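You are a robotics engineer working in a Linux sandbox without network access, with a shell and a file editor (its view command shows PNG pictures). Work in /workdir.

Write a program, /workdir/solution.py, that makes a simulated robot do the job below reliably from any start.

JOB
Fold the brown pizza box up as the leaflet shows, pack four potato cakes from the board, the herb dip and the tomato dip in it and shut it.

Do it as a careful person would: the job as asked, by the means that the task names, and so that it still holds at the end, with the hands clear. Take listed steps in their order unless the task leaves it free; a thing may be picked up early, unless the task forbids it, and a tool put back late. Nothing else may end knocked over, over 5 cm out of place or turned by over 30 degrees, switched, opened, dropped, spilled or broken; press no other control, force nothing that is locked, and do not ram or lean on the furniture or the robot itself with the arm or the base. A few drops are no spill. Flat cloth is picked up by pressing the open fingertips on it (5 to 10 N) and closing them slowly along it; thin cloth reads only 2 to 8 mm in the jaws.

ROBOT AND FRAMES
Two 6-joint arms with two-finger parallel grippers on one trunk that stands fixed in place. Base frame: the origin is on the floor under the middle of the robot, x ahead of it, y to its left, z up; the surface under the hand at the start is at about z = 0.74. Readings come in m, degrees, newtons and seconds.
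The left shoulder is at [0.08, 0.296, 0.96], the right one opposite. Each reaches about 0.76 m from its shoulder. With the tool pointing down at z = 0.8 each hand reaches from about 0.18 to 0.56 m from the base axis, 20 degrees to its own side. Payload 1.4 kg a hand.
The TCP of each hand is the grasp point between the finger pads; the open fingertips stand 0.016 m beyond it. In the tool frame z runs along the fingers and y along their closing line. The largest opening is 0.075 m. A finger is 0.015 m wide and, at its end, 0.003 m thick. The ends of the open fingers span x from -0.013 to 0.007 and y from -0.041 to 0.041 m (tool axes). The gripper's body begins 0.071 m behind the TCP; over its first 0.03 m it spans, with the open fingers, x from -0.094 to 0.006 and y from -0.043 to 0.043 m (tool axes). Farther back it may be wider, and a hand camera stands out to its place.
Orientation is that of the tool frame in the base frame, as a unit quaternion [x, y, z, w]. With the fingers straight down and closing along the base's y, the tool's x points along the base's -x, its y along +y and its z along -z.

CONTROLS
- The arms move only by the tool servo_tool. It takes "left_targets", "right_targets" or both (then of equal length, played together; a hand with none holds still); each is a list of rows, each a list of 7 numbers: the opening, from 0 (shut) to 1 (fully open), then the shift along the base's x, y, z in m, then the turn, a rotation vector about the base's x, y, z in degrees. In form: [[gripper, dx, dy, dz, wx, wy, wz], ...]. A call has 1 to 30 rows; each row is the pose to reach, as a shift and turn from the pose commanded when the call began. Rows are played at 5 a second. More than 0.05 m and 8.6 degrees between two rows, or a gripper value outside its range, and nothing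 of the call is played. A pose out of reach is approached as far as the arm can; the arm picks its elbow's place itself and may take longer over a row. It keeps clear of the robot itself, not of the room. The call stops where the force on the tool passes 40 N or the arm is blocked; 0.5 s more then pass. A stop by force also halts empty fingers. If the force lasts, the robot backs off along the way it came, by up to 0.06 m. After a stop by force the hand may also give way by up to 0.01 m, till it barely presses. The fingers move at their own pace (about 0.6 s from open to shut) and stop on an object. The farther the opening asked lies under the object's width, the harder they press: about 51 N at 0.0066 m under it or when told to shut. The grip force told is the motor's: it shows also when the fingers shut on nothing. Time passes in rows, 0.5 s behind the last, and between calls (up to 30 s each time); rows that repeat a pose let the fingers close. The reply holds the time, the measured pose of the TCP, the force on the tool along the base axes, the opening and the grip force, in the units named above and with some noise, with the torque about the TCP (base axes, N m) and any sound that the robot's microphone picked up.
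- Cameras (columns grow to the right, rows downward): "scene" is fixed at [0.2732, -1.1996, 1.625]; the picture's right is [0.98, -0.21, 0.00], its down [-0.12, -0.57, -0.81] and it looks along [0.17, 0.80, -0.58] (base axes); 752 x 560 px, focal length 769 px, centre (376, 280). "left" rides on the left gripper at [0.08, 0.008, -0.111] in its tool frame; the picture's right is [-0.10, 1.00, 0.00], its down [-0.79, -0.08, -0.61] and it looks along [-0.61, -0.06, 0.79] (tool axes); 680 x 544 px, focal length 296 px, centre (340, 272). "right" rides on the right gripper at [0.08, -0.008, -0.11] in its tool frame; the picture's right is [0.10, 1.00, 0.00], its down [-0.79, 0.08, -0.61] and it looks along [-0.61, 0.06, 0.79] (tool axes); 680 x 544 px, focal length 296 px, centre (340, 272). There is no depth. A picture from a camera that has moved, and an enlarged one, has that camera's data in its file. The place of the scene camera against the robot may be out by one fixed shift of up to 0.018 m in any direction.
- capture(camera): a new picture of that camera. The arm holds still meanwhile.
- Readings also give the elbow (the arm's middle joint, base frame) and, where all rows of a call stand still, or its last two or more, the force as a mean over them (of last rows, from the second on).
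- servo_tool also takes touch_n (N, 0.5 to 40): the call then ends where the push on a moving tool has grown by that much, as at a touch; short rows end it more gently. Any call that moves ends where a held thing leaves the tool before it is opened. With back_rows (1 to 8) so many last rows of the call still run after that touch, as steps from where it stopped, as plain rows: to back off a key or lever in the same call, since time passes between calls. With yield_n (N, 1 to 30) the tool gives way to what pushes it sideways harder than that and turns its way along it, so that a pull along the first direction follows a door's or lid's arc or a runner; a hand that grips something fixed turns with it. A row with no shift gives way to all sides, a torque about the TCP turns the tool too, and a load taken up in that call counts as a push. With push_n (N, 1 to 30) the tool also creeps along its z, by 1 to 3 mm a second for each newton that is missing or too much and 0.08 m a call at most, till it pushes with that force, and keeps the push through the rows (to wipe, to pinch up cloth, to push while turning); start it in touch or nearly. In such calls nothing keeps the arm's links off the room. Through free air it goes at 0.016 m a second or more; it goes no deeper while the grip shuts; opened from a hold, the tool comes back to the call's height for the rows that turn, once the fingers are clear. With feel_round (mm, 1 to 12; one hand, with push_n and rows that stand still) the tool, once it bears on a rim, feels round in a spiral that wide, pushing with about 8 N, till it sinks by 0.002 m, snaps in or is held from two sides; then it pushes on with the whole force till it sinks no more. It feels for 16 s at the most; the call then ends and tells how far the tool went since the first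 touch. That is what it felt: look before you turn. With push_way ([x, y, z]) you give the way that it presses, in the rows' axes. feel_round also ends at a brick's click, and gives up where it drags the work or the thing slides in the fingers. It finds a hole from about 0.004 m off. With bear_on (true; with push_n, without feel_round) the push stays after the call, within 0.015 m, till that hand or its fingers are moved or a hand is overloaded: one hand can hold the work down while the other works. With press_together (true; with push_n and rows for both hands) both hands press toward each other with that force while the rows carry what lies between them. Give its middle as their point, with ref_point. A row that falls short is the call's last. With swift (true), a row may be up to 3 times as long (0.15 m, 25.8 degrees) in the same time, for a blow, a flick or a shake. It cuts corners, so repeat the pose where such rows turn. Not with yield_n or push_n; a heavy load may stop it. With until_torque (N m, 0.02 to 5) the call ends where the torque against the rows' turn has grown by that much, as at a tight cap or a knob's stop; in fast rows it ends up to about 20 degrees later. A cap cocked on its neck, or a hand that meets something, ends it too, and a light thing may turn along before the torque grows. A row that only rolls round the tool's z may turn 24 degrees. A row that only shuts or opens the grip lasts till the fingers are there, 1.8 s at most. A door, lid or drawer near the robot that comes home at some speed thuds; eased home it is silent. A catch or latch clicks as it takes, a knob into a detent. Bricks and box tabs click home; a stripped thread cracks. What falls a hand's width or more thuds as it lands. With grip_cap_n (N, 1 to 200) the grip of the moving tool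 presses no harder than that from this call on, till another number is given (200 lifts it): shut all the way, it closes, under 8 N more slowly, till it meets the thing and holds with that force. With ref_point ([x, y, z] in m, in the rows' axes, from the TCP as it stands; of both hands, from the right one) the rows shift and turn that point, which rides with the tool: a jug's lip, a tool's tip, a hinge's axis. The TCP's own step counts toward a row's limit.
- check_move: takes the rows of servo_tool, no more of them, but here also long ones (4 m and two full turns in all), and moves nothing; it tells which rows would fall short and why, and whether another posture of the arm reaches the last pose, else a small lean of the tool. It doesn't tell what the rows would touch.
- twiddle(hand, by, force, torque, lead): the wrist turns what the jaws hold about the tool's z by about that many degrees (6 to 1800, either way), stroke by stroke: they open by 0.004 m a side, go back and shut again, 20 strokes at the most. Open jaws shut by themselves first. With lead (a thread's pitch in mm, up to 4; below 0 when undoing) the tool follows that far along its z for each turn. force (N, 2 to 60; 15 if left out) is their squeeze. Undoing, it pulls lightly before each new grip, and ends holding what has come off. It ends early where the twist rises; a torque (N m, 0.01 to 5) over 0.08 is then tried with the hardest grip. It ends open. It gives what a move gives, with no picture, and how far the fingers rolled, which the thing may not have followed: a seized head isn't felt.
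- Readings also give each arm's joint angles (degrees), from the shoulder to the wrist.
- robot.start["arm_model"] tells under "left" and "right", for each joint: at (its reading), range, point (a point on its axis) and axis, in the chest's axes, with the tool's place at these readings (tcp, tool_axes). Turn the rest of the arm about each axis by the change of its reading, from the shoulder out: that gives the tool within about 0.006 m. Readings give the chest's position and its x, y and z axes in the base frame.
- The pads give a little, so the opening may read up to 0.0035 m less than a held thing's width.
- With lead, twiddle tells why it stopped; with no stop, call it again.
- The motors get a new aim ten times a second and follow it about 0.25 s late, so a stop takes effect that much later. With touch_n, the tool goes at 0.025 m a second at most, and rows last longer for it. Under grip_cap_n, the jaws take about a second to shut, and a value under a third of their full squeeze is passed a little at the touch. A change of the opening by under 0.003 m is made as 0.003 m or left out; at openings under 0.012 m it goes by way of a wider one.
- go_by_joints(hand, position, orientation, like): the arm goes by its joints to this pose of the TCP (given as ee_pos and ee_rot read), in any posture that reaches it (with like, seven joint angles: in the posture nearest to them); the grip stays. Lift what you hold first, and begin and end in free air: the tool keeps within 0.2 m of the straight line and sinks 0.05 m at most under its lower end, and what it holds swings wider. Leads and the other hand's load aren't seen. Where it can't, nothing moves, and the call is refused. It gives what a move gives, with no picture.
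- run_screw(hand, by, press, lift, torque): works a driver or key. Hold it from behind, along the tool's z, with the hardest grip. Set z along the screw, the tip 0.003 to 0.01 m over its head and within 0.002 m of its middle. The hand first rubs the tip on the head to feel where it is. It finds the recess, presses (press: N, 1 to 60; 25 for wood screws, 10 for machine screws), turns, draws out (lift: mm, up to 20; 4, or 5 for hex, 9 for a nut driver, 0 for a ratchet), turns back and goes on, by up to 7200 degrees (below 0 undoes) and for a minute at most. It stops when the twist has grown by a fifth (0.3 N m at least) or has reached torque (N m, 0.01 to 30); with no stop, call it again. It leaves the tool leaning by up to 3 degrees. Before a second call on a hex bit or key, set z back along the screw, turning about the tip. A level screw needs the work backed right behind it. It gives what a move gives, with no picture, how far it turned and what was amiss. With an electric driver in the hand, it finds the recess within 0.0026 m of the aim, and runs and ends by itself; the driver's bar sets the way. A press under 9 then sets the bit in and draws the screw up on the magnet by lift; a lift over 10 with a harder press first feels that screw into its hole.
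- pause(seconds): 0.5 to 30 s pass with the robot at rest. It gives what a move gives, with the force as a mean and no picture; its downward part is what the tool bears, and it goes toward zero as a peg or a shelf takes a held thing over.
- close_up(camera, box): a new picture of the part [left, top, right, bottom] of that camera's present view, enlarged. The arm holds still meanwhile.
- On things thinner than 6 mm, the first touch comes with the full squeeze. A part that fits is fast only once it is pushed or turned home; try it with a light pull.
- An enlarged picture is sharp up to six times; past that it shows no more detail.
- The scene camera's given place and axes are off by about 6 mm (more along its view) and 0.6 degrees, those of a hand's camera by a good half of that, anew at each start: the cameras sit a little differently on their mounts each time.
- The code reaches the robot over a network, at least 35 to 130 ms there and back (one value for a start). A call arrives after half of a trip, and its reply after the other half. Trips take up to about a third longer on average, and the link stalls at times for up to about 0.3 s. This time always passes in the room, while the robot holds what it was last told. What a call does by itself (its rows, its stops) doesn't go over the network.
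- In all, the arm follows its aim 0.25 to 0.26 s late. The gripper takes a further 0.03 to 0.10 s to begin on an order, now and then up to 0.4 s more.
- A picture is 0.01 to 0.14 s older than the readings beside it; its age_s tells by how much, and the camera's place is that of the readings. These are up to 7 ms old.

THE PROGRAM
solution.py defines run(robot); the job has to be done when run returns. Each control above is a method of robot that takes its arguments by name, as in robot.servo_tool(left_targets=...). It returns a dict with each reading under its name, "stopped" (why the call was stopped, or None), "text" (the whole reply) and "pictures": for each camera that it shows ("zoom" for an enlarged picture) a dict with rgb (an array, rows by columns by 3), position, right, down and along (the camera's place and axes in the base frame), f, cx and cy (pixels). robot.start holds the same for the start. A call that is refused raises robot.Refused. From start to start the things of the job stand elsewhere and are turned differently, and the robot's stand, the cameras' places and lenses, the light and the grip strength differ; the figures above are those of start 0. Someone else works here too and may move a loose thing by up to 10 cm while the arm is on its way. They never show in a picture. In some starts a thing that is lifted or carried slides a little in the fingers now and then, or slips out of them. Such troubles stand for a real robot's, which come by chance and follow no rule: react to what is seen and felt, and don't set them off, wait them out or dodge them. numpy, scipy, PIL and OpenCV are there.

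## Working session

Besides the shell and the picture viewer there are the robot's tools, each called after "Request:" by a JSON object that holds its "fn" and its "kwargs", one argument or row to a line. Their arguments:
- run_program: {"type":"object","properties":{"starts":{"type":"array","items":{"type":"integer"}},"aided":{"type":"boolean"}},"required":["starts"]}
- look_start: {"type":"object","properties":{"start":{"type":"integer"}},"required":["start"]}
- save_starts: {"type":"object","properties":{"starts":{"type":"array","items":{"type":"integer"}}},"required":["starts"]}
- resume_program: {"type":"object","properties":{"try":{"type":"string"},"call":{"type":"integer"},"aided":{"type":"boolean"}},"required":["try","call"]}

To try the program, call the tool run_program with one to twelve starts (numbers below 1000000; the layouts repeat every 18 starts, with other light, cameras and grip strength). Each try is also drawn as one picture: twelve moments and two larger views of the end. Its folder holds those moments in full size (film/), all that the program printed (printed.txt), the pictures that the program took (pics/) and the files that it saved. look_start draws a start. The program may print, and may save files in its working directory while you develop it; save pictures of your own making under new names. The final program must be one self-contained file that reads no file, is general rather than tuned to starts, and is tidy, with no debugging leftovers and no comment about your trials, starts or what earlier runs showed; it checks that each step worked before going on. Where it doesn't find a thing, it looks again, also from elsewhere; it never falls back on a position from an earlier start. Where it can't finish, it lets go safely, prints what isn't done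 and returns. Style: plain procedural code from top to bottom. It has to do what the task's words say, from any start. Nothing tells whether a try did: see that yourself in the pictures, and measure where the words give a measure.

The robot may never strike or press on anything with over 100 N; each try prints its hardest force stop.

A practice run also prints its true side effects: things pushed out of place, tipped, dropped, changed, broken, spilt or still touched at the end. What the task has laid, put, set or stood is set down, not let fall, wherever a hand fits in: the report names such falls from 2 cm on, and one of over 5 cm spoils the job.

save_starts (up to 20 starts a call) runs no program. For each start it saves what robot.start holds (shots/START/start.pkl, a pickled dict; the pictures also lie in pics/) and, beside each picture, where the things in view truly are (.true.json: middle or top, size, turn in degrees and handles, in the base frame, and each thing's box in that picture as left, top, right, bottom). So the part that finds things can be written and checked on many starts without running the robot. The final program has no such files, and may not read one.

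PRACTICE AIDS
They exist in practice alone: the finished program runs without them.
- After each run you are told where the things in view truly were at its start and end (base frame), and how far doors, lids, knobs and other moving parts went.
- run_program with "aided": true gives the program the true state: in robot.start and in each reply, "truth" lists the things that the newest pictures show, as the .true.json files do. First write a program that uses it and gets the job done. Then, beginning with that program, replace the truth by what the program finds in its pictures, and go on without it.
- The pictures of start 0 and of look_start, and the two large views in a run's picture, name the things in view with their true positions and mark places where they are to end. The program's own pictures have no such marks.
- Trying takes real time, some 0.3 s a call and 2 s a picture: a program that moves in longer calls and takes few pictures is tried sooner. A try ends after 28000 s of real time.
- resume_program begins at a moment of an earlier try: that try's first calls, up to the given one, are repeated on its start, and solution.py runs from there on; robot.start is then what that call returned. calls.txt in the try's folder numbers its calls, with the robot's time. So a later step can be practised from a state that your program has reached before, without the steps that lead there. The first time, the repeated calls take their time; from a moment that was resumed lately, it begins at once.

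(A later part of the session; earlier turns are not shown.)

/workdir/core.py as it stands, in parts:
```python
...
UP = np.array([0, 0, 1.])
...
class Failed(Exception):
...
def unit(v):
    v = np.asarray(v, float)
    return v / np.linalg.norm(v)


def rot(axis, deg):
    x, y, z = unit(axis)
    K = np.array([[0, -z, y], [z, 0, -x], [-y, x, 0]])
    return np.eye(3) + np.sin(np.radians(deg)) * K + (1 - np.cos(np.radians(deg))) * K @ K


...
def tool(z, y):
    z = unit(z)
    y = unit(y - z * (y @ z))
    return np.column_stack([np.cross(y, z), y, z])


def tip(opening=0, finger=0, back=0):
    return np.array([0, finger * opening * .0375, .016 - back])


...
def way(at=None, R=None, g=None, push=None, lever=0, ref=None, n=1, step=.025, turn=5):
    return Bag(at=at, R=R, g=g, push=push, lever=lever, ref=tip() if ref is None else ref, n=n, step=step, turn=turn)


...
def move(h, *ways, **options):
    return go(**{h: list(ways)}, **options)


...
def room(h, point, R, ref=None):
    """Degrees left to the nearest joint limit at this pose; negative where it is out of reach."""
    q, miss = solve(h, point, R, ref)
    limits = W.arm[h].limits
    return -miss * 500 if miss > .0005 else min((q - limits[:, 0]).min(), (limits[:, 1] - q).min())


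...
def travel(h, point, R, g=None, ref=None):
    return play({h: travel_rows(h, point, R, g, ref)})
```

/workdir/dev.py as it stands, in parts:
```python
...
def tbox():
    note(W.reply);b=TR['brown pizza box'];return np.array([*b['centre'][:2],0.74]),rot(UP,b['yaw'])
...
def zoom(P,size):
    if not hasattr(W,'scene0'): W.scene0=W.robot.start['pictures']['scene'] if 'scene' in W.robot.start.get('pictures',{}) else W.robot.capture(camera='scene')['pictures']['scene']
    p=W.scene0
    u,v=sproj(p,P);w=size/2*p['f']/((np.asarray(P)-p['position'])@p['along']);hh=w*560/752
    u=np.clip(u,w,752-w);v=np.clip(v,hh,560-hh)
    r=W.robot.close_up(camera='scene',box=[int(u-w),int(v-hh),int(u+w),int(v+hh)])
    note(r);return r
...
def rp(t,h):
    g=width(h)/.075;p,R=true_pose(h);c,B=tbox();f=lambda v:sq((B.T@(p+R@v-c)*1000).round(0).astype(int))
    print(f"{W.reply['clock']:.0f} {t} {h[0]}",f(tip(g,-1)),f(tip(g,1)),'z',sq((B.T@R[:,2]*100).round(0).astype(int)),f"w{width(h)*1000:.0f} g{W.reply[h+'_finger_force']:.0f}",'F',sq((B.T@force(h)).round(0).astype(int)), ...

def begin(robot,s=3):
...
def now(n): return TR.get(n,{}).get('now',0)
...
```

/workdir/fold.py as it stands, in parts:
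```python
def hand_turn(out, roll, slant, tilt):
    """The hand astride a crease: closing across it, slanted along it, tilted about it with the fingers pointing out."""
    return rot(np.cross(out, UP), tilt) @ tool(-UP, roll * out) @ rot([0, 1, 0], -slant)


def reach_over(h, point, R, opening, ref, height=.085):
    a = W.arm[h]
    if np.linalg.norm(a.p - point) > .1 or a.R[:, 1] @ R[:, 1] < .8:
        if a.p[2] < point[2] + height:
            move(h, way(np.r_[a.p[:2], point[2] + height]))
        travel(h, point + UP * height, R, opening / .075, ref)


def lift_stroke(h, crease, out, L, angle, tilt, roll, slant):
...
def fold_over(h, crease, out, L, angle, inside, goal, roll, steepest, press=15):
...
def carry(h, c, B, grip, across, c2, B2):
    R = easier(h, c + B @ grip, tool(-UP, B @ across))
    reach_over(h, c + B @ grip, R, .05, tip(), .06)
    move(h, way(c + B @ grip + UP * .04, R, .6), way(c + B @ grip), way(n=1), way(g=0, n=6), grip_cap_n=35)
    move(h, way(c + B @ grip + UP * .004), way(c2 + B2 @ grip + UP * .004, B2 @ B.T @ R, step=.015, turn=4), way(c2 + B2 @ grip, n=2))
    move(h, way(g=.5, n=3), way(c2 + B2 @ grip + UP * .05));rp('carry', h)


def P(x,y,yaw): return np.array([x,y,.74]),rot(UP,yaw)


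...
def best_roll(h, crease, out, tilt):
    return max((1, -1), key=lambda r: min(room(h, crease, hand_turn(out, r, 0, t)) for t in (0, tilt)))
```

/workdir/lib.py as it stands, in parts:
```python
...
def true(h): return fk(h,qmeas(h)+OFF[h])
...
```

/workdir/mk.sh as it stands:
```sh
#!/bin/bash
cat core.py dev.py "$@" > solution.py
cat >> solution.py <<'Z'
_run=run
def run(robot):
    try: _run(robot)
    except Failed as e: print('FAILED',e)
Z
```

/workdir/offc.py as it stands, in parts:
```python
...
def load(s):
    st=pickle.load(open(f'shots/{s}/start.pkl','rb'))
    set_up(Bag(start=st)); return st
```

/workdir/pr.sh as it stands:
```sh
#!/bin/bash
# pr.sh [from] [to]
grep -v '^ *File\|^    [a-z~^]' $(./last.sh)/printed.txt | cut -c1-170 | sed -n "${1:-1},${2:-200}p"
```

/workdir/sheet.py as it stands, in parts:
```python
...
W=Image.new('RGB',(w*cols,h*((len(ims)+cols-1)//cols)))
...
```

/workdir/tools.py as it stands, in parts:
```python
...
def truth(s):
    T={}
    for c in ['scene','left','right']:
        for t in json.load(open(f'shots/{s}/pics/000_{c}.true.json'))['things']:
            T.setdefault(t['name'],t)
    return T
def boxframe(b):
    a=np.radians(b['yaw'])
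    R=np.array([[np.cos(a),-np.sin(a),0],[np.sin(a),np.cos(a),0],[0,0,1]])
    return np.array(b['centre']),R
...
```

```bash
cd /workdir && cat vis.py tools.py sheet.py offc.py; ls runs/050_start3 runs/050_start3/pics; ./pr.sh; cat last.sh
```

```text
import numpy as np, cv2
from scipy.spatial.transform import Rotation as Rot
from scipy.ndimage import map_coordinates
from lib import rodr,unit,rot
def mirror(half): return half+[(-x,y) for x,y in half[::-1]]
def flip(o): return [(-x,y) for x,y in o[::-1]]
SIDE=[(.0965,-.0985),(.1476,-.0985),(.1476,.0995),(.0965,.0995)]
EARF=[(.100,-.1585),(.136,-.1585),(.146,-.139),(.146,-.098),(.100,-.098)]
EARB=[(x,-y) for x,y in EARF[::-1]]
WING=[(.092,.161),(.1003,.1627),(.108,.168),(.120,.182),(.135,.208),(.135,.324),(.092,.341)]
PANELS={
 'base':(None,(0,0),(0,0),mirror([(.0965,-.1015),(.0965,.1015)])),
 'rs':('base',(.0965,0),(1,0),SIDE),'ls':('base',(-.0965,0),(-1,0),flip(SIDE)),
 'rfe':('rs',(0,-.0982),(0,-1),EARF),'lfe':('ls',(0,-.0982),(0,-1),flip(EARF)),
 'rbe':('rs',(0,.0982),(0,1),EARB),'lbe':('ls',(0,.0982),(0,1),flip(EARB)),
 'fw':('base',(0,-.1015),(0,-1),mirror([(.098,-.1525),(.098,-.1015)])),
 'wt':('fw',(0,-.1525),(0,-1),mirror([(.0945,-.1594),(.0945,-.1525)])),
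 'iw':('wt',(0,-.1594),(0,-1),mirror([(.0915,-.2096),(.0945,-.1594)])),
 'bw':('base',(0,.1015),(0,1),mirror([(.0965,.1015),(.0965,.155)])),
 'lid':('bw',(0,.155),(0,1),mirror([(.092,.155),(.092,.347)])),
 'rw':('lid',(.092,0),(1,0),WING),'lw':('lid',(-.092,0),(-1,0),flip(WING)),
 'flap':('lid',(0,.347),(0,1),mirror([(.087,.347),(.075,.390)])),
}
NAMES=list(PANELS);HALF=.0015
def frames(ang):
    F={'base':(np.eye(3),np.array([0,0,HALF]))}
    for n,(par,piv,out,_) in PANELS.items():
        if par:
            Q=rodr(np.array([out[1],-out[0],0.]),np.radians(ang.get(n,0)));p=np.array([*piv,0.]);R,t=F[par]
            F[n]=(R@Q,t+R@(p-Q@p))
    return F
def samples(step=.005):
    out=[]
    for i,(n,(_,_,_,o)) in enumerate(PANELS.items()):
        o=np.array(o)
        for a,b in zip(o,np.roll(o,-1,0)):
            L=np.linalg.norm(b-a);t=(b-a)/L;k=int((L-.004)/step)+1
            if L<.008: continue
            for s in (np.arange(k)-(k-1)/2)*step+L/2:
                if n=='iw' and abs(t[0])>.9 and a[1]<-.2 and .032<abs((a+t*s)[0])<.074: continue
                out.append([i,*(a+t*s),0,*t,0,t[1],-t[0],0])
    out=np.array(out);return out[:,0].astype(int),out[:,1:4],out[:,4:7],out[:,7:10]
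SI,SP,ST,SN=samples()
def camof(p): return np.column_stack([p['right'],p['down'],p['along']]),np.array(p['position'])
def pix(p,Pc): return np.stack([p['cx']+p['f']*Pc[...,0]/Pc[...,2],p['cy']+p['f']*Pc[...,1]/Pc[...,2]],-1)
def incam(F,Rcb,tcb):
    R=np.array([Rcb@F[n][0] for n in NAMES]);t=np.array([Rcb@F[n][1]+tcb for n in NAMES]);return R,t
def silhouette(p,R,t):
    m=np.zeros(p['rgb'].shape[:2],np.uint8)
    for i,n in enumerate(NAMES):
        V=np.array([(x,y,z) for x,y in PANELS[n][3] for z in(-HALF,HALF)])@R[i].T+t[i]
        V[:,2]=np.maximum(V[:,2],.02)
        cv2.fillConvexPoly(m,cv2.convexHull(np.round((pix(p,V)-.5)*16).astype(np.int32)),1,shift=4)
    return m
def balance(p,sil):
    a=p['rgb'][sil>0].astype(float);a=a[(a.sum(1)>300)&(a.max(1)<250)]
    if len(a)<200: return np.ones(3)
    t=(a[:,0]-a[:,2])/a.sum(1);m=np.median(a[abs(t-np.percentile(t,80))<.02],0)
    g=np.array([200,168,128])/m;return g/g.mean()
def prep(p,sil):
    if 'warm' not in p:
        a=cv2.GaussianBlur(p['rgb'].astype(np.float32),(0,0),.8)*balance(p,sil).astype(np.float32)
        p['warm']=a[...,0]-a[...,2];p['lum']=a.sum(-1)/3;p['tint']=p['warm']/(3*p['lum']+30)
    return p
def at(img,uv): return map_coordinates(img,[uv[...,1]-.5,uv[...,0]-.5],order=1,mode='nearest')
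def edges(p,R,t,reach,hide=None):
    sil=silhouette(p,R,t);prep(p,sil);H,W=p['lum'].shape
    C=np.einsum('nij,nj->ni',R[SI],SP)+t[SI];Z=R[SI][:,:,2];T=np.einsum('nij,nj->ni',R[SI],ST);N=np.einsum('nij,nj->ni',R[SI],SN)
    face=-np.sign((Z*C).sum(1))*HALF
    C=C+Z*face[:,None];ok=C[:,2]>.04;C[~ok,2]=1
    uv=pix(p,C);d=pix(p,C+T*1e-4)-uv;d/=np.linalg.norm(d,axis=1,keepdims=True)
    n=np.stack([d[:,1],-d[:,0]],1);n*=np.sign(((pix(p,C+N*1e-4)-uv)*n).sum(1))[:,None]
    mm=p['f']/C[:,2]*1e-3
    for k in(2+2.5*mm,3+5*mm): ok&=at(sil,uv+n*k[:,None])==0
    ok&=(uv>6).all(1)&(uv[:,0]<W-6)&(uv[:,1]<H-6)
    if hide is not None: ok&=at(hide,uv)==0
    i=np.nonzero(ok)[0];s=np.arange(-reach-4,reach+4.1,.5)
    Q=uv[i,None]+n[i,None]*s[None,:,None]
    w=at(p['warm'],Q);ti=at(p['tint'],Q);lu=at(p['lum'],Q)
    g=w[:,6:-10]-w[:,10:-6]
    good=(ti[:,:-16]>.09)&(ti[:,16:]<.09)&(ti[:,:-16]-ti[:,16:]>.04)&(lu[:,16:]>.42*lu[:,:-16])
    sc=np.where(good,g,0)/(1+(s[8:-8]/reach)**2)
    sc[:,[0,-1]]=0
    k=sc.argmax(1);r=np.arange(len(i));k=np.clip(k,1,g.shape[1]-2)
    a,b,c=g[r,k-1],g[r,k],g[r,k+1]
    off=s[8:-8][k]+.5*np.clip(.5*(a-c)/np.minimum(a-2*b+c,-1e-6),-1,1)
    keep=sc[r,k]>6
    j=i[keep]
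    return dict(i=j,P=SP[j]+np.outer(face[j],[0,0,1]),n=n[j],uv=uv[j]+n[j]*off[keep,None],tried=len(i))
def resid(p,R,t,e):
    k=SI[e['i']];return ((pix(p,np.einsum('nij,nj->ni',R[k],e['P'])+t[k])-e['uv'])*e['n']).sum(1)
def draw(p,R,t,e=None,sc=1):
    im=cv2.resize(p['rgb'],None,fx=sc,fy=sc,interpolation=cv2.INTER_CUBIC)
    for i,n in enumerate(NAMES):
        V=np.array([(x,y,HALF) for x,y in PANELS[n][3]])@R[i].T+t[i]
        if V[:,2].min()>.02: cv2.polylines(im,[np.round((pix(p,V)*sc-.5)*16).astype(np.int32)],True,(0,0,255),1,cv2.LINE_AA,4)
    if e is not None:
        for u in e['uv']: cv2.circle(im,tuple(np.round((u*sc-.5)*16).astype(int)),16,(255,0,0),-1,cv2.LINE_AA,4)
    return im
import json,pickle,numpy as np,cv2
from PIL import Image
def loadpic(path):
    p=json.load(open(path.replace('.png','.json')))
    p={k:(np.array(v) if isinstance(v,list) else v) for k,v in p.items()}
    p['rgb']=np.array(Image.open(path).convert('RGB'))
    return p
def proj(p,P):
    d=np.asarray(P)-p['position']
    z=d@p['along']
    return np.stack([p['cx']+p['f']*(d@p['right'])/z,p['cy']+p['f']*(d@p['down'])/z],-1)
def truth(s):
    T={}
    for c in ['scene','left','right']:
        for t in json.load(open(f'shots/{s}/pics/000_{c}.true.json'))['things']:
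            T.setdefault(t['name'],t)
    return T
def boxframe(b):
    a=np.radians(b['yaw'])
    R=np.array([[np.cos(a),-np.sin(a),0],[np.sin(a),np.cos(a),0],[0,0,1]])
    return np.array(b['centre']),R
def rectify(p,c,R,xr,yr,res,z):
    xs=np.arange(xr[0],xr[1],res);ys=np.arange(yr[0],yr[1],res)
    X,Y=np.meshgrid(xs,ys,indexing='ij')
    P=np.stack([X,Y,0*X],-1)@R.T+c;P[...,2]=z
    uv=proj(p,P).astype(np.float32)
    return cv2.remap(p['rgb'],uv[...,0],uv[...,1],cv2.INTER_CUBIC)
import sys,glob
from PIL import Image,ImageDraw
# usage: sheet.py out cols scale files...
out,cols,sc=sys.argv[1],int(sys.argv[2]),float(sys.argv[3]);fs=sys.argv[4:]
ims=[Image.open(f).convert('RGB') for f in fs]
w=int(max(i.width for i in ims)*sc);h=int(max(i.height for i in ims)*sc)
W=Image.new('RGB',(w*cols,h*((len(ims)+cols-1)//cols)))
for k,(i,f) in enumerate(zip(ims,fs)):
    i=i.resize((int(i.width*sc),int(i.height*sc)),Image.LANCZOS);ImageDraw.Draw(i).text((3,3),f.split('/')[-1][:-4],fill=(255,255,0))
    W.paste(i,((k%cols)*w,(k//cols)*h))
W.save(out)
import pickle,numpy as np
exec(open('core.py').read())
np.set_printoptions(precision=3,suppress=True,linewidth=200)
def load(s):
    st=pickle.load(open(f'shots/{s}/start.pkl','rb'))
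    set_up(Bag(start=st)); return st
runs/050_start3:
calls.txt
film
film.png
pics
printed.txt
solution.py

runs/050_start3/pics:
335_scene.json
335_scene.png
336_zoom.json
336_zoom.png
343_zoom.json
343_zoom.png
sync left [  0.1   0.9 -12.7] [0.564 0.469 0.114] 
sync right [ -0.8  -0.3 -13.5] [-0.32   0.806  0.1  ] 
447 close r 129,249,-2 91,249,0 z -4,-2,-100 w38 g15 F 5,0,21 @384,-183,742 179 t0 
450 rot r 89,249,2 89,249,2 z 64,1,-77 w0 g9 F 6,-2,10 @382,-186,742 179 t0 rlw=4
454 free r 152,246,19 93,245,19 z -1,0,-100 w59 g0 F -4,2,-2 @382,-186,742 179 t0 rlw=4
458 close r 131,245,-2 95,245,0 z -5,-3,-100 w36 g12 F 5,-2,21 @382,-186,742 179 t0 
463 close r 132,244,-1 95,244,0 z -4,-2,-100 w37 g15 F 5,0,20 @387,-186,742 179 t0 
469 close r 133,244,-1 101,244,0 z -5,-3,-100 w32 g10 F 4,-1,18 @396,-186,742 179 t1 
FAILED no hold on the edge
#!/bin/bash
# prints newest run dir
ls -d runs/* | sort | tail -${1:-1}
```

View /workdir/start0/pics/000_scene.png

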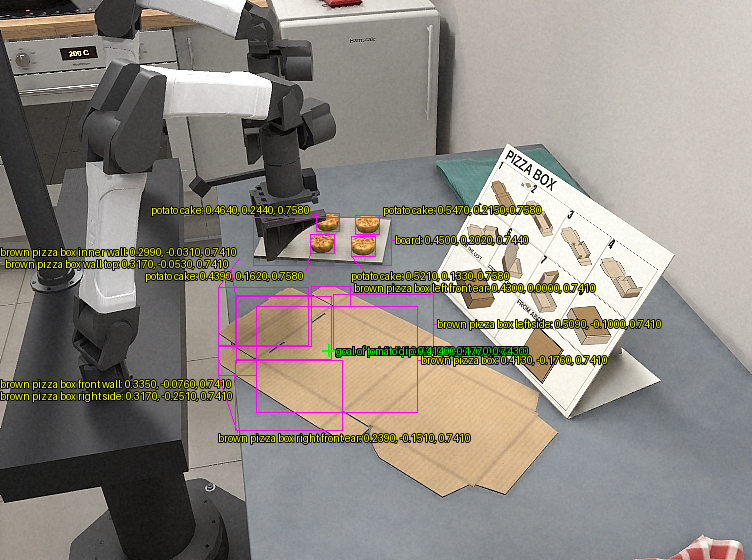

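```bash
cd /workdir && python3 sheet.py v/s.png 2 1 runs/050_start3/pics/336_zoom.png runs/050_start3/pics/343_zoom.png; cat runs/050_start3/calls.txt | tail -30; python3 - <<'E'
import json
T={}
for c in ['scene','left','right']:
    for t in json.load(open(f'shots/3/pics/000_{c}.true.json'))['things']:
        T.setdefault(t['name'],t)
for k,v in T.items(): print(v)
E
```

```text
294 430.1 s go_by_joints
295 430.2 s capture
296 430.2 s close_up
297 430.3 s check_move
298 433.5 s servo_tool
299 433.5 s check_move
300 434.3 s servo_tool
301 434.3 s check_move
302 439.2 s servo_tool
303 439.2 s close_up
304 439.3 s check_move
305 442.5 s servo_tool
306 442.5 s check_move
307 446.7 s servo_tool
308 446.7 s check_move
309 450.5 s servo_tool
310 450.5 s check_move
311 454.3 s servo_tool
312 454.4 s check_move
313 457.9 s servo_tool
314 458.0 s check_move
315 459.7 s servo_tool
316 459.8 s check_move
317 463.3 s servo_tool
318 463.4 s check_move
319 465.1 s servo_tool
320 465.2 s check_move
321 469.0 s servo_tool
322 469.1 s check_move
323 470.9 s servo_tool
{'name': 'brown pizza box', 'centre': [0.457, -0.194, 0.741], 'size': [0.193, 0.203, 0.003], 'yaw': 170.0, 'tilt': 0, 'foot_top_z': [0.74, 0.743], 'box': [329, 273, 442, 363]}
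{'name': 'potato cake', 'centre': [0.482, 0.121, 0.758], 'size': [0.05, 0.05, 0.021], 'yaw': -156.0, 'tilt': 0, 'foot_top_z': [0.748, 0.769], 'box': [335, 206, 356, 224]}
{'name': 'brown pizza box inside', 'top': [0.457, -0.195, 0.743], 'size': [0.166, 0.166], 'yaw': 170.0}
{'name': 'herb dip', 'centre': [0.55, 0.305, 0.761], 'size': [0.046, 0.046, 0.026], 'yaw': -46.0, 'tilt': 0, 'foot_top_z': [0.748, 0.774], 'box': [340, 160, 357, 176]}
{'name': 'tomato dip', 'centre': [0.609, 0.243, 0.761], 'size': [0.046, 0.046, 0.026], 'yaw': -46.0, 'tilt': 0, 'foot_top_z': [0.748, 0.774], 'box': [368, 167, 385, 184]}
{'name': 'brown pizza box right front ear', 'centre': [0.359, -0.047, 0.741], 'handles': [[0.367, -0.026, 0.741]], 'moves': 'turns', 'axis': [0.99, -0.17, 0.0], 'pivot': [0.353, -0.076, 0.741], 'now': -0.0, 'shut_open': [90.0, 0.0], 'box': [306, 268, 328, 290]}
{'name': 'brown pizza box right side', 'centre': [0.337, -0.173, 0.741], 'moves': 'turns', 'axis': [0.17, 0.99, 0.0], 'pivot': [0.362, -0.177, 0.741], 'now': 0.0, 'shut_open': [90.0, 0.0], 'box': [306, 287, 342, 367]}
{'name': 'brown pizza box front wall', 'centre': [0.479, -0.068, 0.741], 'moves': 'turns', 'axis': [0.99, -0.17, 0.0], 'pivot': [0.475, -0.094, 0.741], 'now': -0.0, 'shut_open': [90.0, 0.0], 'box': [326, 257, 416, 286]}
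{'name': 'brown pizza box wall top', 'centre': [0.484, -0.04, 0.741], 'moves': 'turns', 'axis': [0.99, -0.17, 0.0], 'pivot': [0.483, -0.043, 0.741], 'now': -0.0, 'shut_open': [90.0, 0.0], 'box': [328, 256, 409, 269]}
{'name': 'board', 'centre': [0.516, 0.213, 0.744], 'size': [0.17, 0.27, 0.008], 'yaw': -46.0, 'tilt': 0, 'foot_top_z': [0.74, 0.748], 'box': [307, 164, 398, 236]}
{'name': 'brown pizza box inner wall', 'centre': [0.489, -0.012, 0.741], 'handles': [[0.492, 0.005, 0.741]], 'moves': 'turns', 'axis': [0.99, -0.17, 0.0], 'pivot': [0.484, -0.037, 0.741], 'now': 0.0, 'shut_open': [90.0, 0.0], 'box': [326, 242, 409, 267]}
{'name': 'brown pizza box right back ear', 'centre': [0.315, -0.298, 0.741], 'handles': [[0.316, -0.32, 0.741]], 'moves': 'turns', 'axis': [-0.99, 0.17, 0.0], 'pivot': [0.32, -0.27, 0.741], 'now': 0.0, 'shut_open': [90.0, 0.0], 'box': [316, 362, 345, 393]}
{'name': 'brown pizza box back wall', 'centre': [0.436, -0.319, 0.741], 'moves': 'turns', 'axis': [-0.99, 0.17, 0.0], 'pivot': [0.44, -0.294, 0.741], 'now': -0.0, 'shut_open': [90.0, 0.0], 'box': [342, 348, 449, 388]}
```

View /workdir/v/s.png

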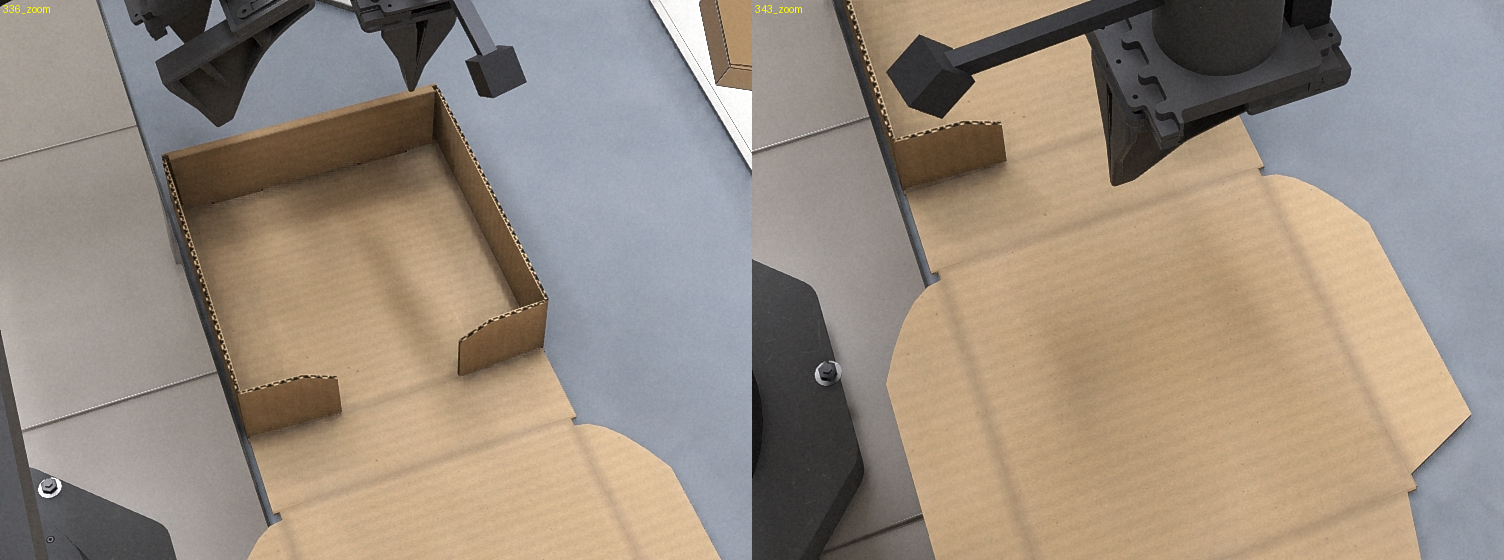

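```bash
cd /workdir && python3 - <<'E'
import json,numpy as np
from tools import *
np.set_printoptions(precision=4,suppress=True)
D={}
for s in range(18):
    T=truth(s)
    if 'brown pizza box' not in T: continue
    c,R=boxframe(T['brown pizza box'])
    for n,t in T.items():
        if 'pivot' in t:
            D.setdefault(n,[]).append(np.r_[R.T@(np.array(t['pivot'])-c),R.T@(np.array(t['centre'])-c),R.T@(np.array(t.get('handles',[c])[0])-c),t['shut_open']])
for n,v in D.items(): print(n[16:],len(v),np.mean(v,0))
E
grep -i "wing\|flap\|lid\|back wall" runs/050_start3/*.txt | head
```

```text
front wall 18 [-0.0001 -0.1015  0.      0.     -0.1274  0.      0.      0.      0.
 90.      0.    ]
wall top 17 [ 0.     -0.1525  0.      0.     -0.1561  0.      0.      0.      0.
 90.      0.    ]
inner wall 17 [ 0.     -0.1594  0.      0.     -0.1845  0.      0.0001 -0.2018  0.
 90.      0.    ]
right front ear 18 [ 0.1228 -0.098   0.      0.122  -0.1273  0.      0.1177 -0.1501  0.
 90.      0.    ]
right side 18 [ 0.0964  0.      0.      0.1221  0.      0.      0.      0.      0.
 90.      0.    ]
left front ear 5 [-0.1228 -0.0986  0.     -0.1219 -0.1278  0.     -0.1117 -0.1505  0.
 90.      0.    ]
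left side 3 [-0.0966 -0.0001  0.     -0.1223 -0.0003  0.      0.      0.      0.
 90.      0.    ]
right back ear 16 [ 0.1226  0.0983  0.      0.122   0.1268  0.      0.1176  0.1487  0.
 90.      0.    ]
back wall 12 [ 0.      0.1016  0.     -0.0001  0.1272  0.      0.      0.      0.
 90.      0.    ]
right lid wing 5 [ 0.0921  0.2496  0.      0.1122  0.2527  0.      0.1271  0.2647  0.
 90.      0.    ]
```

```bash
cd /workdir && cat > t1.py <<'E'
exec(open('offc.py').read());exec(open('fold.py').read())
load(3);h='right'
print('psi  '+' '.join(f'{r:5.2f}' for r in np.arange(.2,.52,.03)))
for psi in range(0,181,15):
    row=[]
    for r in np.arange(.2,.52,.03):
        p=np.array([.06+r,-.3,.743]);out=rot(UP,psi)@[1,0,0];best=-1
        for roll in(1,-1):
            m=-1
            for t in range(0,71,5):
                if room(h,p,hand_turn(out,roll,0,t),tip(.6,-roll))<3: break
                m=t
            best=max(best,m)
        row.append(best)
    print(f'{psi:4d} '+' '.join(f'{v:5d}' for v in row))
print(W.arm[h].limits.T)
E
python3 t1.py; python3 sheet.py v/s.png 6 .42 $(for i in $(seq 0 17); do echo shots/$i/pics/000_scene.png; done)
```

```text
psi   0.20  0.23  0.26  0.29  0.32  0.35  0.38  0.41  0.44  0.47  0.50
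   0    25    30    40    50    50    55    60    60    65    70    70
  15    30    40    50    55    60    60    65    65    70    70    70
  30    70    70    70    70    70    70    70    70    70    70     0
  45    70    70    70    70    70    70    70    70    70    70    -1
  60    70    70    70    70    70    70    70    70    70    70    -1
  75    70    70    70    70    70    70    70    70    70    70    -1
  90    70    70    70    70    70    65    65    60    50    40    -1
 105    70    70    65    60    60    55    50    40    35    20    -1
 120    65    60    60    55    50    45    40    30    25    15     0
 135    60    55    50    50    45    40    30    25    20    10     5
 150    60    55    50    45    45    35    30    25    20    10     5
 165    60    55    50    45    40    35    30    25    20    15    10
 180    55    50    45    40    35    35    30    25    20    15    10
[[-148.  -88.    2.  -88.    2. -118.]
 [ 173.  118.  175.   88.  178.  118.]]
```

View /workdir/v/s.png

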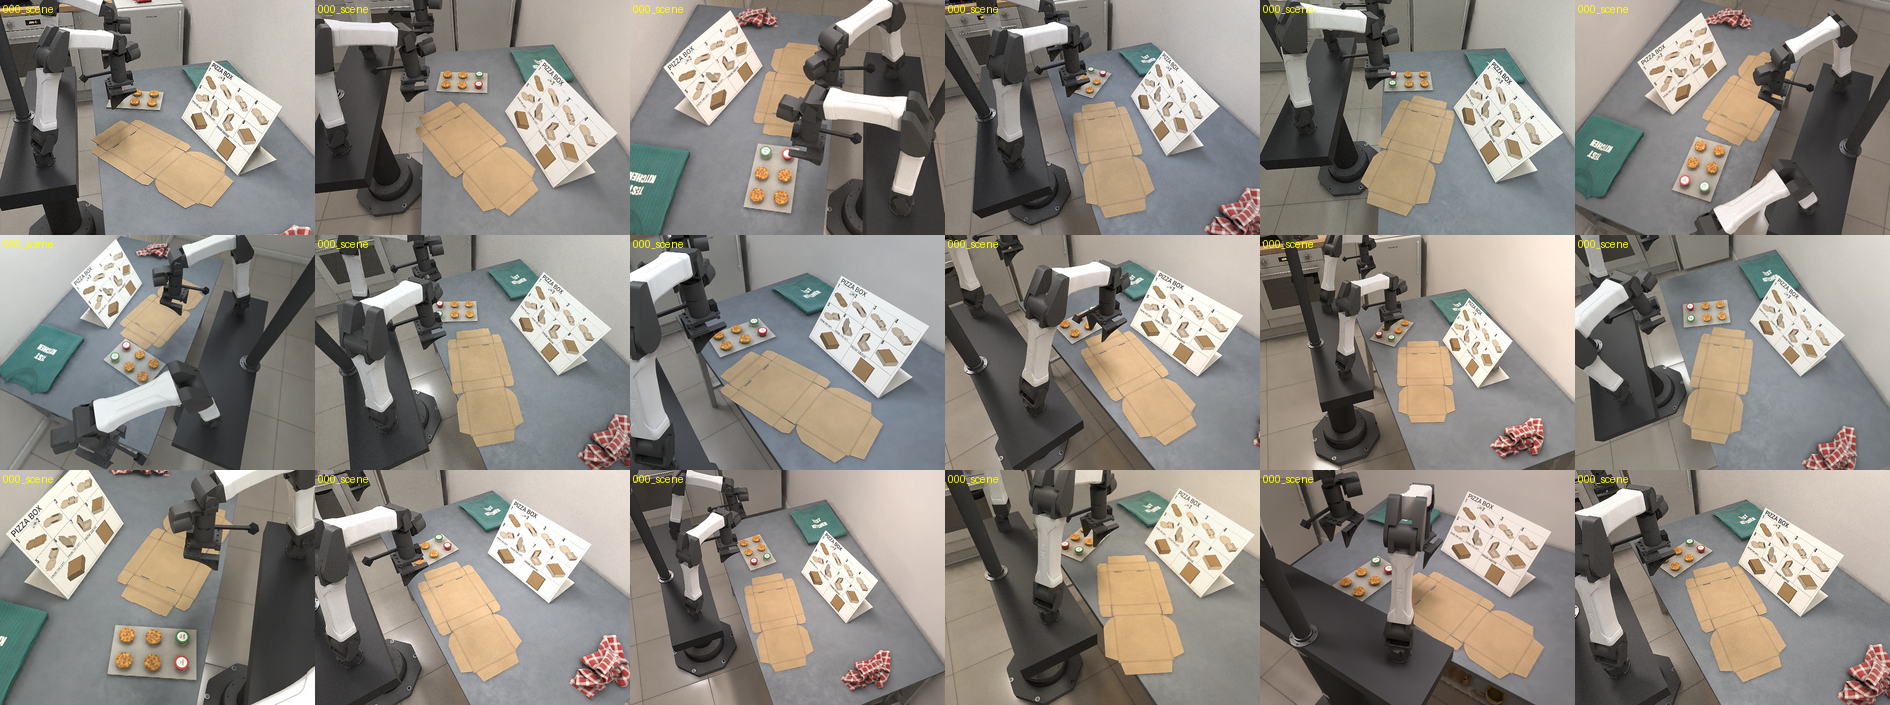

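```bash
cd /workdir && cat > e12.py <<'E'
def flap(h,name,spot,out,L,tilt,steep,target=85):
    def geo():
        c,B=tbox();return c+B@spot,B@out,L,now(name)
    c,B=tbox();move(h,way(W.arm[h].p*[1,1,0]+UP*.86));travel(h,c+B@[0,.2,.11],tool(-UP,np.array([0,1.,0])));zoom(c+B@[0,.2,0],.4);roll=best_roll(h,*geo()[:2],tilt)
    for k in range(7):
        if geo()[3]>=40: break
        lift_stroke(h,*geo(),tilt,roll,0)
    else: raise Failed('lift')
    for k in range(4):
        if geo()[3]>target: break
        d=min(L+.007,.067-L*np.cos(np.radians(geo()[3])))
        fold_over(h,*geo(),d,165 if d>L-.005 else 140,roll,steep)
def run(robot):
    begin(robot);h='right';move('left',way(np.array([.3,.3,.95])))
    carry(h,*tbox(),np.array([.098,0.04,.03]),np.array([1,0,0]),*P(.42,-.12,180))
    flap(h,'right lid wing',np.array([.092,.26,0]),np.array([1,0,0]),.042,42,35)
    flap(h,'left lid wing',np.array([-.092,.26,0]),np.array([-1,0,0]),.042,55,38)
    flap(h,'lid flap',np.array([0,.347,0]),np.array([0,1,0]),.042,50,38)
    zoom(tbox()[0]+tbox()[1]@[0,.2,0],.45)
HIDE+=['ear','side','wall top','inner','front wall']
E
./mk.sh fold.py front.py e12.py
```

```text
(no output)
```

Request:
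{"fn": "resume_program", "kwargs": {
  "try": "046_start3",
  "call": 292,
  "aided": true
}}

```text
start 3: the program ran to its end; ended at 550 s after 75 calls; force stops 0; side effects: none; picture: runs/051_start3/film.png
truly, at the start (base frame, m): brown pizza box middle [0.457, -0.194, 0.741], turned 170.0 degrees; potato cake middle [0.482, 0.121, 0.758], turned -156.0 degrees; brown pizza box inside top [0.457, -0.195, 0.743], turned 170.0 degrees; potato cake middle [0.421, 0.182, 0.758], turned 134.0 degrees; potato cake middle [0.485, 0.241, 0.758], turned -86.0 degrees; potato cake middle [0.546, 0.181, 0.758], turned -16.0 degrees; herb dip middle [0.55, 0.305, 0.761], turned -46.0 degrees; tomato dip middle [0.609, 0.243, 0.761], turned -46.0 degrees; brown pizza box right front ear middle [0.359, -0.047, 0.741], turned to -0.0 degrees (shut 90.0, open 0.0); brown pizza box right side middle [0.337, -0.173, 0.741], turned to 0.0 degrees (shut 90.0, open 0.0); brown pizza box front wall middle [0.479, -0.068, 0.741], turned to -0.0 degrees (shut 90.0, open 0.0); brown pizza box wall top middle [0.484, -0.04, 0.741], turned to -0.0 degrees (shut 90.0, open 0.0); board middle [0.516, 0.213, 0.744], turned -46.0 degrees; brown pizza box inner wall middle [0.489, -0.012, 0.741], turned to 0.0 degrees (shut 90.0, open 0.0); brown pizza box right back ear middle [0.315, -0.298, 0.741], turned to 0.0 degrees (shut 90.0, open 0.0); brown pizza box back wall middle [0.436, -0.319, 0.741], turned to -0.0 degrees (shut 90.0, open 0.0)
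truly, at the end (base frame, m): brown pizza box middle [0.42, -0.128, 0.741], turned 177.0 degrees; potato cake middle [0.482, 0.121, 0.758], turned -156.0 degrees; brown pizza box inside top [0.42, -0.129, 0.743], turned 177.0 degrees; potato cake middle [0.421, 0.182, 0.758], turned 134.0 degrees; potato cake middle [0.485, 0.241, 0.758], turned -86.0 degrees; potato cake middle [0.546, 0.181, 0.758], turned -16.0 degrees; herb dip middle [0.55, 0.305, 0.761], turned -46.0 degrees; tomato dip middle [0.609, 0.243, 0.761], turned -46.0 degrees; brown pizza box right lid wing middle [0.302, -0.374, 0.758], turned to 54.9 degrees (shut 90.0, open 0.0); brown pizza box lid middle [0.406, -0.376, 0.741], turned to -0.0 degrees (shut 90.0, open 0.0); brown pizza box lid flap middle [0.399, -0.494, 0.742], turned to 0.3 degrees (shut 90.0, open 0.0); brown pizza box right back ear middle [0.347, -0.223, 0.767], turned to 86.9 degrees (shut 90.0, open 0.0); brown pizza box back wall middle [0.413, -0.255, 0.741], turned to 0.0 degrees (shut 90.0, open 0.0); brown pizza box left lid wing middle [0.518, -0.386, 0.742], turned to 0.2 degrees (shut 90.0, open 0.0); brown pizza box left back ear middle [0.483, -0.232, 0.768], turned to 85.9 degrees (shut 90.0, open 0.0); brown pizza box right side middle [0.324, -0.122, 0.767], turned to 89.7 degrees (shut 90.0, open 0.0)
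truly, parts that move: brown pizza box right front ear turns from 90 (shut) to 0 (open) degrees: -0 at the start, -0 to 89.6 on the way, 89.6 at the end; brown pizza box right side turns from 90 (shut) to 0 (open) degrees: 0 at the start, 0 to 89.8 on the way, 89.7 at the end; brown pizza box front wall turns from 90 (shut) to 0 (open) degrees: -0 at the start, -0 to 89.6 on the way, 89.6 at the end; brown pizza box wall top turns from 90 (shut) to 0 (open) degrees: -0 at the start, -0 to 78.4 on the way, 78.3 at the end; brown pizza box inner wall turns from 90 (shut) to 0 (open) degrees: 0 at the start, 0 to 100.7 on the way, 100.7 at the end; brown pizza box right back ear turns from 90 (shut) to 0 (open) degrees: 0 at the start, 0 to 87 on the way, 86.9 at the end; brown pizza box back wall turns from 90 (shut) to 0 (open) degrees: -0 at the start, -0.4 to -0 on the way, 0 at the end; brown pizza box left side turns from 90 (shut) to 0 (open) degrees: 88.8 at the start, 88.8 to 88.8 on the way, 88.8 at the end
sync left [  0.    1.1 -12.7] [0.676 0.469 0.137] 
sync right [ -0.8  -0.3 -13.5] [-0.32   0.806  0.1  ] 
445 carry r 67,37,80 104,37,79 z -2,-1,-100 w37 g0 F 0,0,-3 @412,-121,742 180 t0 
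459 close r 97,257,0 131,257,-1 z -3,-2,-100 w34 g9 F 6,-1,24 @412,-121,742 180 t0 
464 close r 90,257,0 131,257,-2 z -3,-1,-100 w41 g16 F 5,2,21 @413,-121,742 180 t0 
468 rot r 90,257,2 90,257,2 z 64,-2,-77 w0 g15 F 5,0,9 @412,-122,742 180 t0 rlw=4
472 free r 97,259,20 155,259,19 z -3,0,-100 w58 g0 F -4,-1,-2 @412,-122,742 180 t0 rlw=4
475 close r 96,257,0 132,257,-1 z -3,-2,-100 w36 g15 F 6,-1,24 @412,-122,742 180 t0 
481 close r 95,257,0 133,256,-1 z -2,-2,-100 w38 g10 F 5,1,22 @414,-122,742 180 t0 
485 rot r 91,258,2 91,258,2 z 64,-1,-76 w0 g0 F 5,0,9 @413,-123,742 179 t0 rlw=3
488 free r 103,259,20 160,259,19 z -1,0,-100 w58 g0 F -3,0,-1 @413,-122,742 180 t0 rlw=3
492 close r 97,256,0 133,256,-1 z -3,-1,-100 w36 g16 F 5,0,21 @413,-123,742 180 t0 
497 close r 91,256,0 129,256,-1 z -2,-2,-100 w38 g14 F 6,-1,24 @414,-123,742 179 t0 rlw=2
501 rot r 88,257,3 115,257,29 z 69,-1,-73 w38 g14 F 7,0,13 @414,-123,742 179 t0 rlw=47
505 free r 97,261,20 155,262,20 z -1,0,-100 w58 g0 F -2,0,-1 @414,-123,742 179 t0 rlw=19
508 close r 91,258,0 128,258,-1 z -3,-1,-100 w37 g16 F 5,0,18 @414,-123,742 179 t0 rlw=10
512 rot r 88,258,3 116,258,28 z 67,-1,-74 w37 g15 F 6,-1,12 @414,-123,742 179 t0 rlw=54
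516 free r 96,259,21 152,259,20 z -2,0,-100 w55 g0 F -3,-1,-1 @414,-123,742 179 t0 rlw=23
520 close r 91,256,0 129,256,-1 z -3,-1,-100 w38 g9 F 7,0,20 @414,-124,742 179 t0 rlw=14
523 rot r 89,257,3 117,257,28 z 68,-1,-74 w38 g9 F 6,-1,12 @414,-124,742 179 t0 rlw=58
527 free r 101,257,19 155,258,19 z -1,0,-100 w55 g0 F -3,-1,-2 @414,-124,742 179 t0 rlw=26
530 close r 88,256,0 126,257,-1 z -3,-2,-100 w38 g12 F 4,-1,18 @413,-124,742 179 t0 rlw=26
535 rot r 88,257,5 111,257,26 z 67,-1,-74 w32 g9 F 2,0,13 @413,-124,742 179 t0 rlw=75
538 free r 102,259,20 155,259,19 z -1,0,-100 w54 g0 F -2,-1,-1 @414,-124,742 179 t0 rlw=36
542 close r 90,257,0 116,257,-1 z -4,-1,-100 w27 g6 F 4,0,20 @414,-124,742 179 t0 rlw=49
547 rot r 90,257,1 101,257,11 z 62,-2,-78 w15 g16 F 7,0,14 @425,-125,742 179 t0 rlw=106
550 free r 98,259,19 148,261,19 z -1,0,-100 w50 g0 F -2,-1,-2 @420,-128,741 177 t0 rlw=55
FAILED lift
```

```bash
cd /workdir && cat > e12.py <<'E'
def ratchet(h, crease, out, L, angle, tilt, roll, inside, cap, press):
    t0=np.radians(angle);s=L*np.sin(t0)
    def pose(b, w=None, **k):
        r=np.radians(max(b,0));t=r+np.arcsin(min(1,(s+inside*np.sin(r))/L))
        w=w or (inside+L*np.cos(t))*np.cos(r)+L*np.sin(t)*np.sin(r)
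        return way(crease+out*(shift-inside)+UP*.003,hand_turn(out,roll,0,b),ref=tip(w/.075,-roll),**k)
    shift=.005*unit((crease-W.arm[h].points[0])*[1,1,0])@out
    opening=min(.075,inside+L*np.cos(t0)+.012)
    start=pose(0,opening)
    reach_over(h,start.at,start.R,opening,start.ref)
    move(h,way(start.at+UP*.01,start.R,opening/.075,ref=start.ref),way(n=2),pose(0,opening,n=2),pose(0,opening,push=-press*UP,n=4),pose(0,g=0,push=-press*UP-2*out,n=2),way(n=4),grip_cap_n=cap);rp('close',h)
    move(h,*[pose(b,push=-press*UP-2*out) for b in np.arange(0,tilt+1,3)],way(n=1));rp('rot',h)
    move(h,pose(tilt,opening,g=opening/.075,push=-4*UP,n=4),way(start.at+UP*.012,push=0*UP,ref=start.ref,n=2),way(start.at+UP*.02,start.R,ref=start.ref));rp('free',h)
def flap(h,name,spot,out,L,tilt,steep,rat,target=88):
    def geo():
        c,B=tbox();return c+B@spot,B@out,L,now(name)
    c,B=tbox();move(h,way(W.arm[h].p*[1,1,0]+UP*.86));travel(h,c+B@[0,.2,.11],tool(-UP,np.array([0,1.,0])));zoom(c+B@[0,.2,0],.4);roll=best_roll(h,*geo()[:2],tilt)
    for k in range(10):
        if geo()[3]>=40: break
        if geo()[3]<10: lift_stroke(h,*geo(),tilt,roll,0)
        else: ratchet(h,*geo(),tilt,roll,*rat)
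    else: raise Failed('lift')
    for k in range(4):
        if geo()[3]>target: break
        d=min(L+.012,.069-L*np.cos(np.radians(geo()[3])))
        fold_over(h,*geo(),d,168 if d>L-.003 else 140,roll,steep)
def run(robot):
    begin(robot);h='right';move('left',way(np.array([.3,.3,.95])))
    carry(h,*tbox(),np.array([.098,0.04,.03]),np.array([1,0,0]),*P(.42,-.12,180))
    flap(h,'right lid wing',np.array([.092,.26,0]),np.array([1,0,0]),.040,42,35,(.015,9,18))
    flap(h,'left lid wing',np.array([-.092,.26,0]),np.array([-1,0,0]),.040,42,38,(.015,12,18))
    flap(h,'lid flap',np.array([0,.347,0]),np.array([0,1,0]),.041,42,38,(.015,7,14))
    zoom(tbox()[0]+tbox()[1]@[0,.2,0],.45)
HIDE+=['ear','side','wall top','inner','front wall']
E
./mk.sh fold.py front.py e12.py
```

```text
(no output)
```

Request:
{"fn": "resume_program", "kwargs": {
  "try": "046_start3",
  "call": 292,
  "aided": true
}}

```text
start 3: the program ran to its end; ended at 588 s after 97 calls; force stops 0; side effects: none; picture: runs/052_start3/film.png
truly, at the start (base frame, m): brown pizza box middle [0.457, -0.194, 0.741], turned 170.0 degrees; potato cake middle [0.482, 0.121, 0.758], turned -156.0 degrees; brown pizza box inside top [0.457, -0.195, 0.743], turned 170.0 degrees; potato cake middle [0.421, 0.182, 0.758], turned 134.0 degrees; potato cake middle [0.485, 0.241, 0.758], turned -86.0 degrees; potato cake middle [0.546, 0.181, 0.758], turned -16.0 degrees; herb dip middle [0.55, 0.305, 0.761], turned -46.0 degrees; tomato dip middle [0.609, 0.243, 0.761], turned -46.0 degrees; brown pizza box right front ear middle [0.359, -0.047, 0.741], turned to -0.0 degrees (shut 90.0, open 0.0); brown pizza box right side middle [0.337, -0.173, 0.741], turned to 0.0 degrees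 (shut 90.0, open 0.0); brown pizza box front wall middle [0.479, -0.068, 0.741], turned to -0.0 degrees (shut 90.0, open 0.0); brown pizza box wall top middle [0.484, -0.04, 0.741], turned to -0.0 degrees (shut 90.0, open 0.0); board middle [0.516, 0.213, 0.744], turned -46.0 degrees; brown pizza box inner wall middle [0.489, -0.012, 0.741], turned to 0.0 degrees (shut 90.0, open 0.0); brown pizza box right back ear middle [0.315, -0.298, 0.741], turned to 0.0 degrees (shut 90.0, open 0.0); brown pizza box back wall middle [0.436, -0.319, 0.741], turned to -0.0 degrees (shut 90.0, open 0.0)
truly, at the end (base frame, m): brown pizza box middle [0.409, -0.125, 0.742], turned 179.0 degrees; potato cake middle [0.482, 0.121, 0.758], turned -156.0 degrees; brown pizza box inside top [0.409, -0.126, 0.743], turned 179.0 degrees; potato cake middle [0.421, 0.182, 0.758], turned 134.0 degrees; potato cake middle [0.485, 0.241, 0.758], turned -86.0 degrees; potato cake middle [0.546, 0.181, 0.758], turned -16.0 degrees; herb dip middle [0.55, 0.305, 0.761], turned -46.0 degrees; tomato dip middle [0.609, 0.243, 0.761], turned -46.0 degrees; brown pizza box right lid wing middle [0.291, -0.375, 0.742], turned to 0.1 degrees (shut 90.0, open 0.0); brown pizza box lid middle [0.403, -0.374, 0.741], turned to 0.0 degrees (shut 90.0, open 0.0); brown pizza box lid flap middle [0.401, -0.491, 0.742], turned to 0.2 degrees (shut 90.0, open 0.0); brown pizza box right back ear middle [0.339, -0.223, 0.767], turned to 86.9 degrees (shut 90.0, open 0.0); brown pizza box back wall middle [0.406, -0.252, 0.742], turned to -0.0 degrees (shut 90.0, open 0.0); brown pizza box left lid wing middle [0.515, -0.38, 0.742], turned to 0.2 degrees (shut 90.0, open 0.0); brown pizza box left back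 ear middle [0.475, -0.226, 0.768], turned to 86.0 degrees (shut 90.0, open 0.0); brown pizza box right side middle [0.312, -0.122, 0.767], turned to 89.8 degrees (shut 90.0, open 0.0)
truly, parts that move: brown pizza box right front ear turns from 90 (shut) to 0 (open) degrees: -0 at the start, -0 to 89.6 on the way, 89.6 at the end; brown pizza box right side turns from 90 (shut) to 0 (open) degrees: 0 at the start, 0 to 90 on the way, 89.8 at the end; brown pizza box front wall turns from 90 (shut) to 0 (open) degrees: -0 at the start, -0 to 89.6 on the way, 89.6 at the end; brown pizza box wall top turns from 90 (shut) to 0 (open) degrees: -0 at the start, -0 to 78.4 on the way, 78.3 at the end; brown pizza box inner wall turns from 90 (shut) to 0 (open) degrees: 0 at the start, 0 to 100.7 on the way, 100.7 at the end; brown pizza box right back ear turns from 90 (shut) to 0 (open) degrees: 0 at the start, 0 to 87 on the way, 86.9 at the end; brown pizza box back wall turns from 90 (shut) to 0 (open) degrees: -0 at the start, -0.3 to -0 on the way, -0 at the end; brown pizza box left side turns from 90 (shut) to 0 (open) degrees: 88.8 at the start, 88.8 to 88.8 on the way, 88.8 at the end
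,-1,-2 @412,-122,742 180 t0 
476 close r 96,258,0 132,258,-1 z -3,-2,-100 w36 g13 F 4,-3,23 @412,-122,742 180 t0 
479 rot r 95,257,1 95,257,1 z 64,-1,-77 w0 g8 F 5,0,9 @412,-122,742 180 t0 
483 free r 101,259,20 156,259,20 z -1,0,-100 w56 g0 F -3,-1,-1 @412,-122,742 180 t0 
487 close r 96,256,0 133,257,-1 z -2,-2,-100 w36 g15 F 5,-2,25 @412,-122,742 180 t0 
490 rot r 95,256,1 95,256,1 z 64,-2,-77 w0 g9 F 6,0,9 @411,-122,742 180 t0 
494 free r 99,259,19 155,259,19 z -1,0,-100 w56 g0 F -3,0,-1 @411,-122,742 180 t0 
498 close r 94,256,0 132,256,-1 z -3,-2,-100 w38 g15 F 7,-1,22 @411,-122,742 180 t0 
502 rot r 90,257,2 90,257,2 z 64,-1,-77 w0 g0 F 5,0,10 @410,-123,742 179 t0 
505 free r 95,259,20 152,260,19 z -1,0,-100 w56 g0 F -2,-1,-1 @410,-123,742 179 t0 
509 close r 97,256,0 129,256,-1 z -2,-1,-100 w32 g13 F 6,0,22 @410,-123,742 179 t0 
514 close r 93,257,0 129,256,-1 z -1,-1,-100 w36 g11 F 5,2,20 @410,-123,742 179 t0 
518 rot r 93,257,2 93,257,2 z 65,-2,-76 w0 g0 F 7,0,9 @410,-123,742 179 t0 
522 free r 97,259,21 153,260,19 z -3,0,-100 w56 g0 F -3,0,-2 @410,-123,741 179 t0 
526 close r 96,256,0 129,257,-1 z -3,-2,-100 w33 g14 F 6,0,22 @410,-123,742 179 t0 
531 close r 93,257,0 129,257,-1 z -2,-2,-100 w37 g14 F 4,1,20 @411,-123,742 179 t0 
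535 rot r 92,258,2 92,258,2 z 64,-2,-77 w0 g0 F 6,0,11 @410,-123,742 179 t0 
538 free r 102,259,19 158,259,19 z -1,0,-100 w56 g0 F -3,-1,-1 @410,-123,742 179 t0 
542 close r 96,256,0 130,256,-1 z -3,-2,-100 w34 g15 F 5,0,21 @410,-123,742 179 t0 
548 close r 94,256,0 130,256,-1 z -2,-1,-100 w36 g14 F 6,1,23 @411,-123,742 179 t0 
552 rot r 94,256,1 94,256,1 z 64,-2,-77 w0 g7 F 6,1,8 @411,-124,742 179 t0 
555 free r 102,258,20 158,258,20 z -1,0,-100 w56 g0 F -3,-1,-2 @411,-124,742 179 t0 
559 close r 96,256,0 132,257,-1 z -2,-2,-100 w36 g14 F 5,-1,23 @411,-124,742 179 t0 
563 rot r 94,257,1 94,257,1 z 64,-2,-77 w0 g18 F 6,1,10 @410,-124,742 179 t0 
566 free r 101,259,20 156,259,19 z -1,0,-100 w56 g0 F -3,0,-1 @410,-124,742 179 t0 
570 close r 97,256,0 132,256,-1 z -2,-2,-100 w35 g9 F 6,0,21 @410,-124,742 179 t0 
574 rot r 95,257,1 95,257,1 z 64,-2,-77 w0 g12 F 5,1,9 @409,-124,742 179 t0 
577 free r 101,259,20 157,259,20 z -1,0,-100 w56 g0 F -3,0,-1 @410,-124,742 179 t0 
581 close r 96,256,0 132,256,-1 z -2,-2,-100 w36 g15 F 6,0,22 @410,-124,742 179 t0 
585 rot r 95,256,1 95,256,1 z 64,-2,-77 w0 g41 F 6,0,10 @409,-125,742 179 t0 
588 free r 100,258,20 156,258,19 z -1,0,-100 w56 g0 F -3,-1,0 @409,-125,742 179 t0 
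FAILED lift
```

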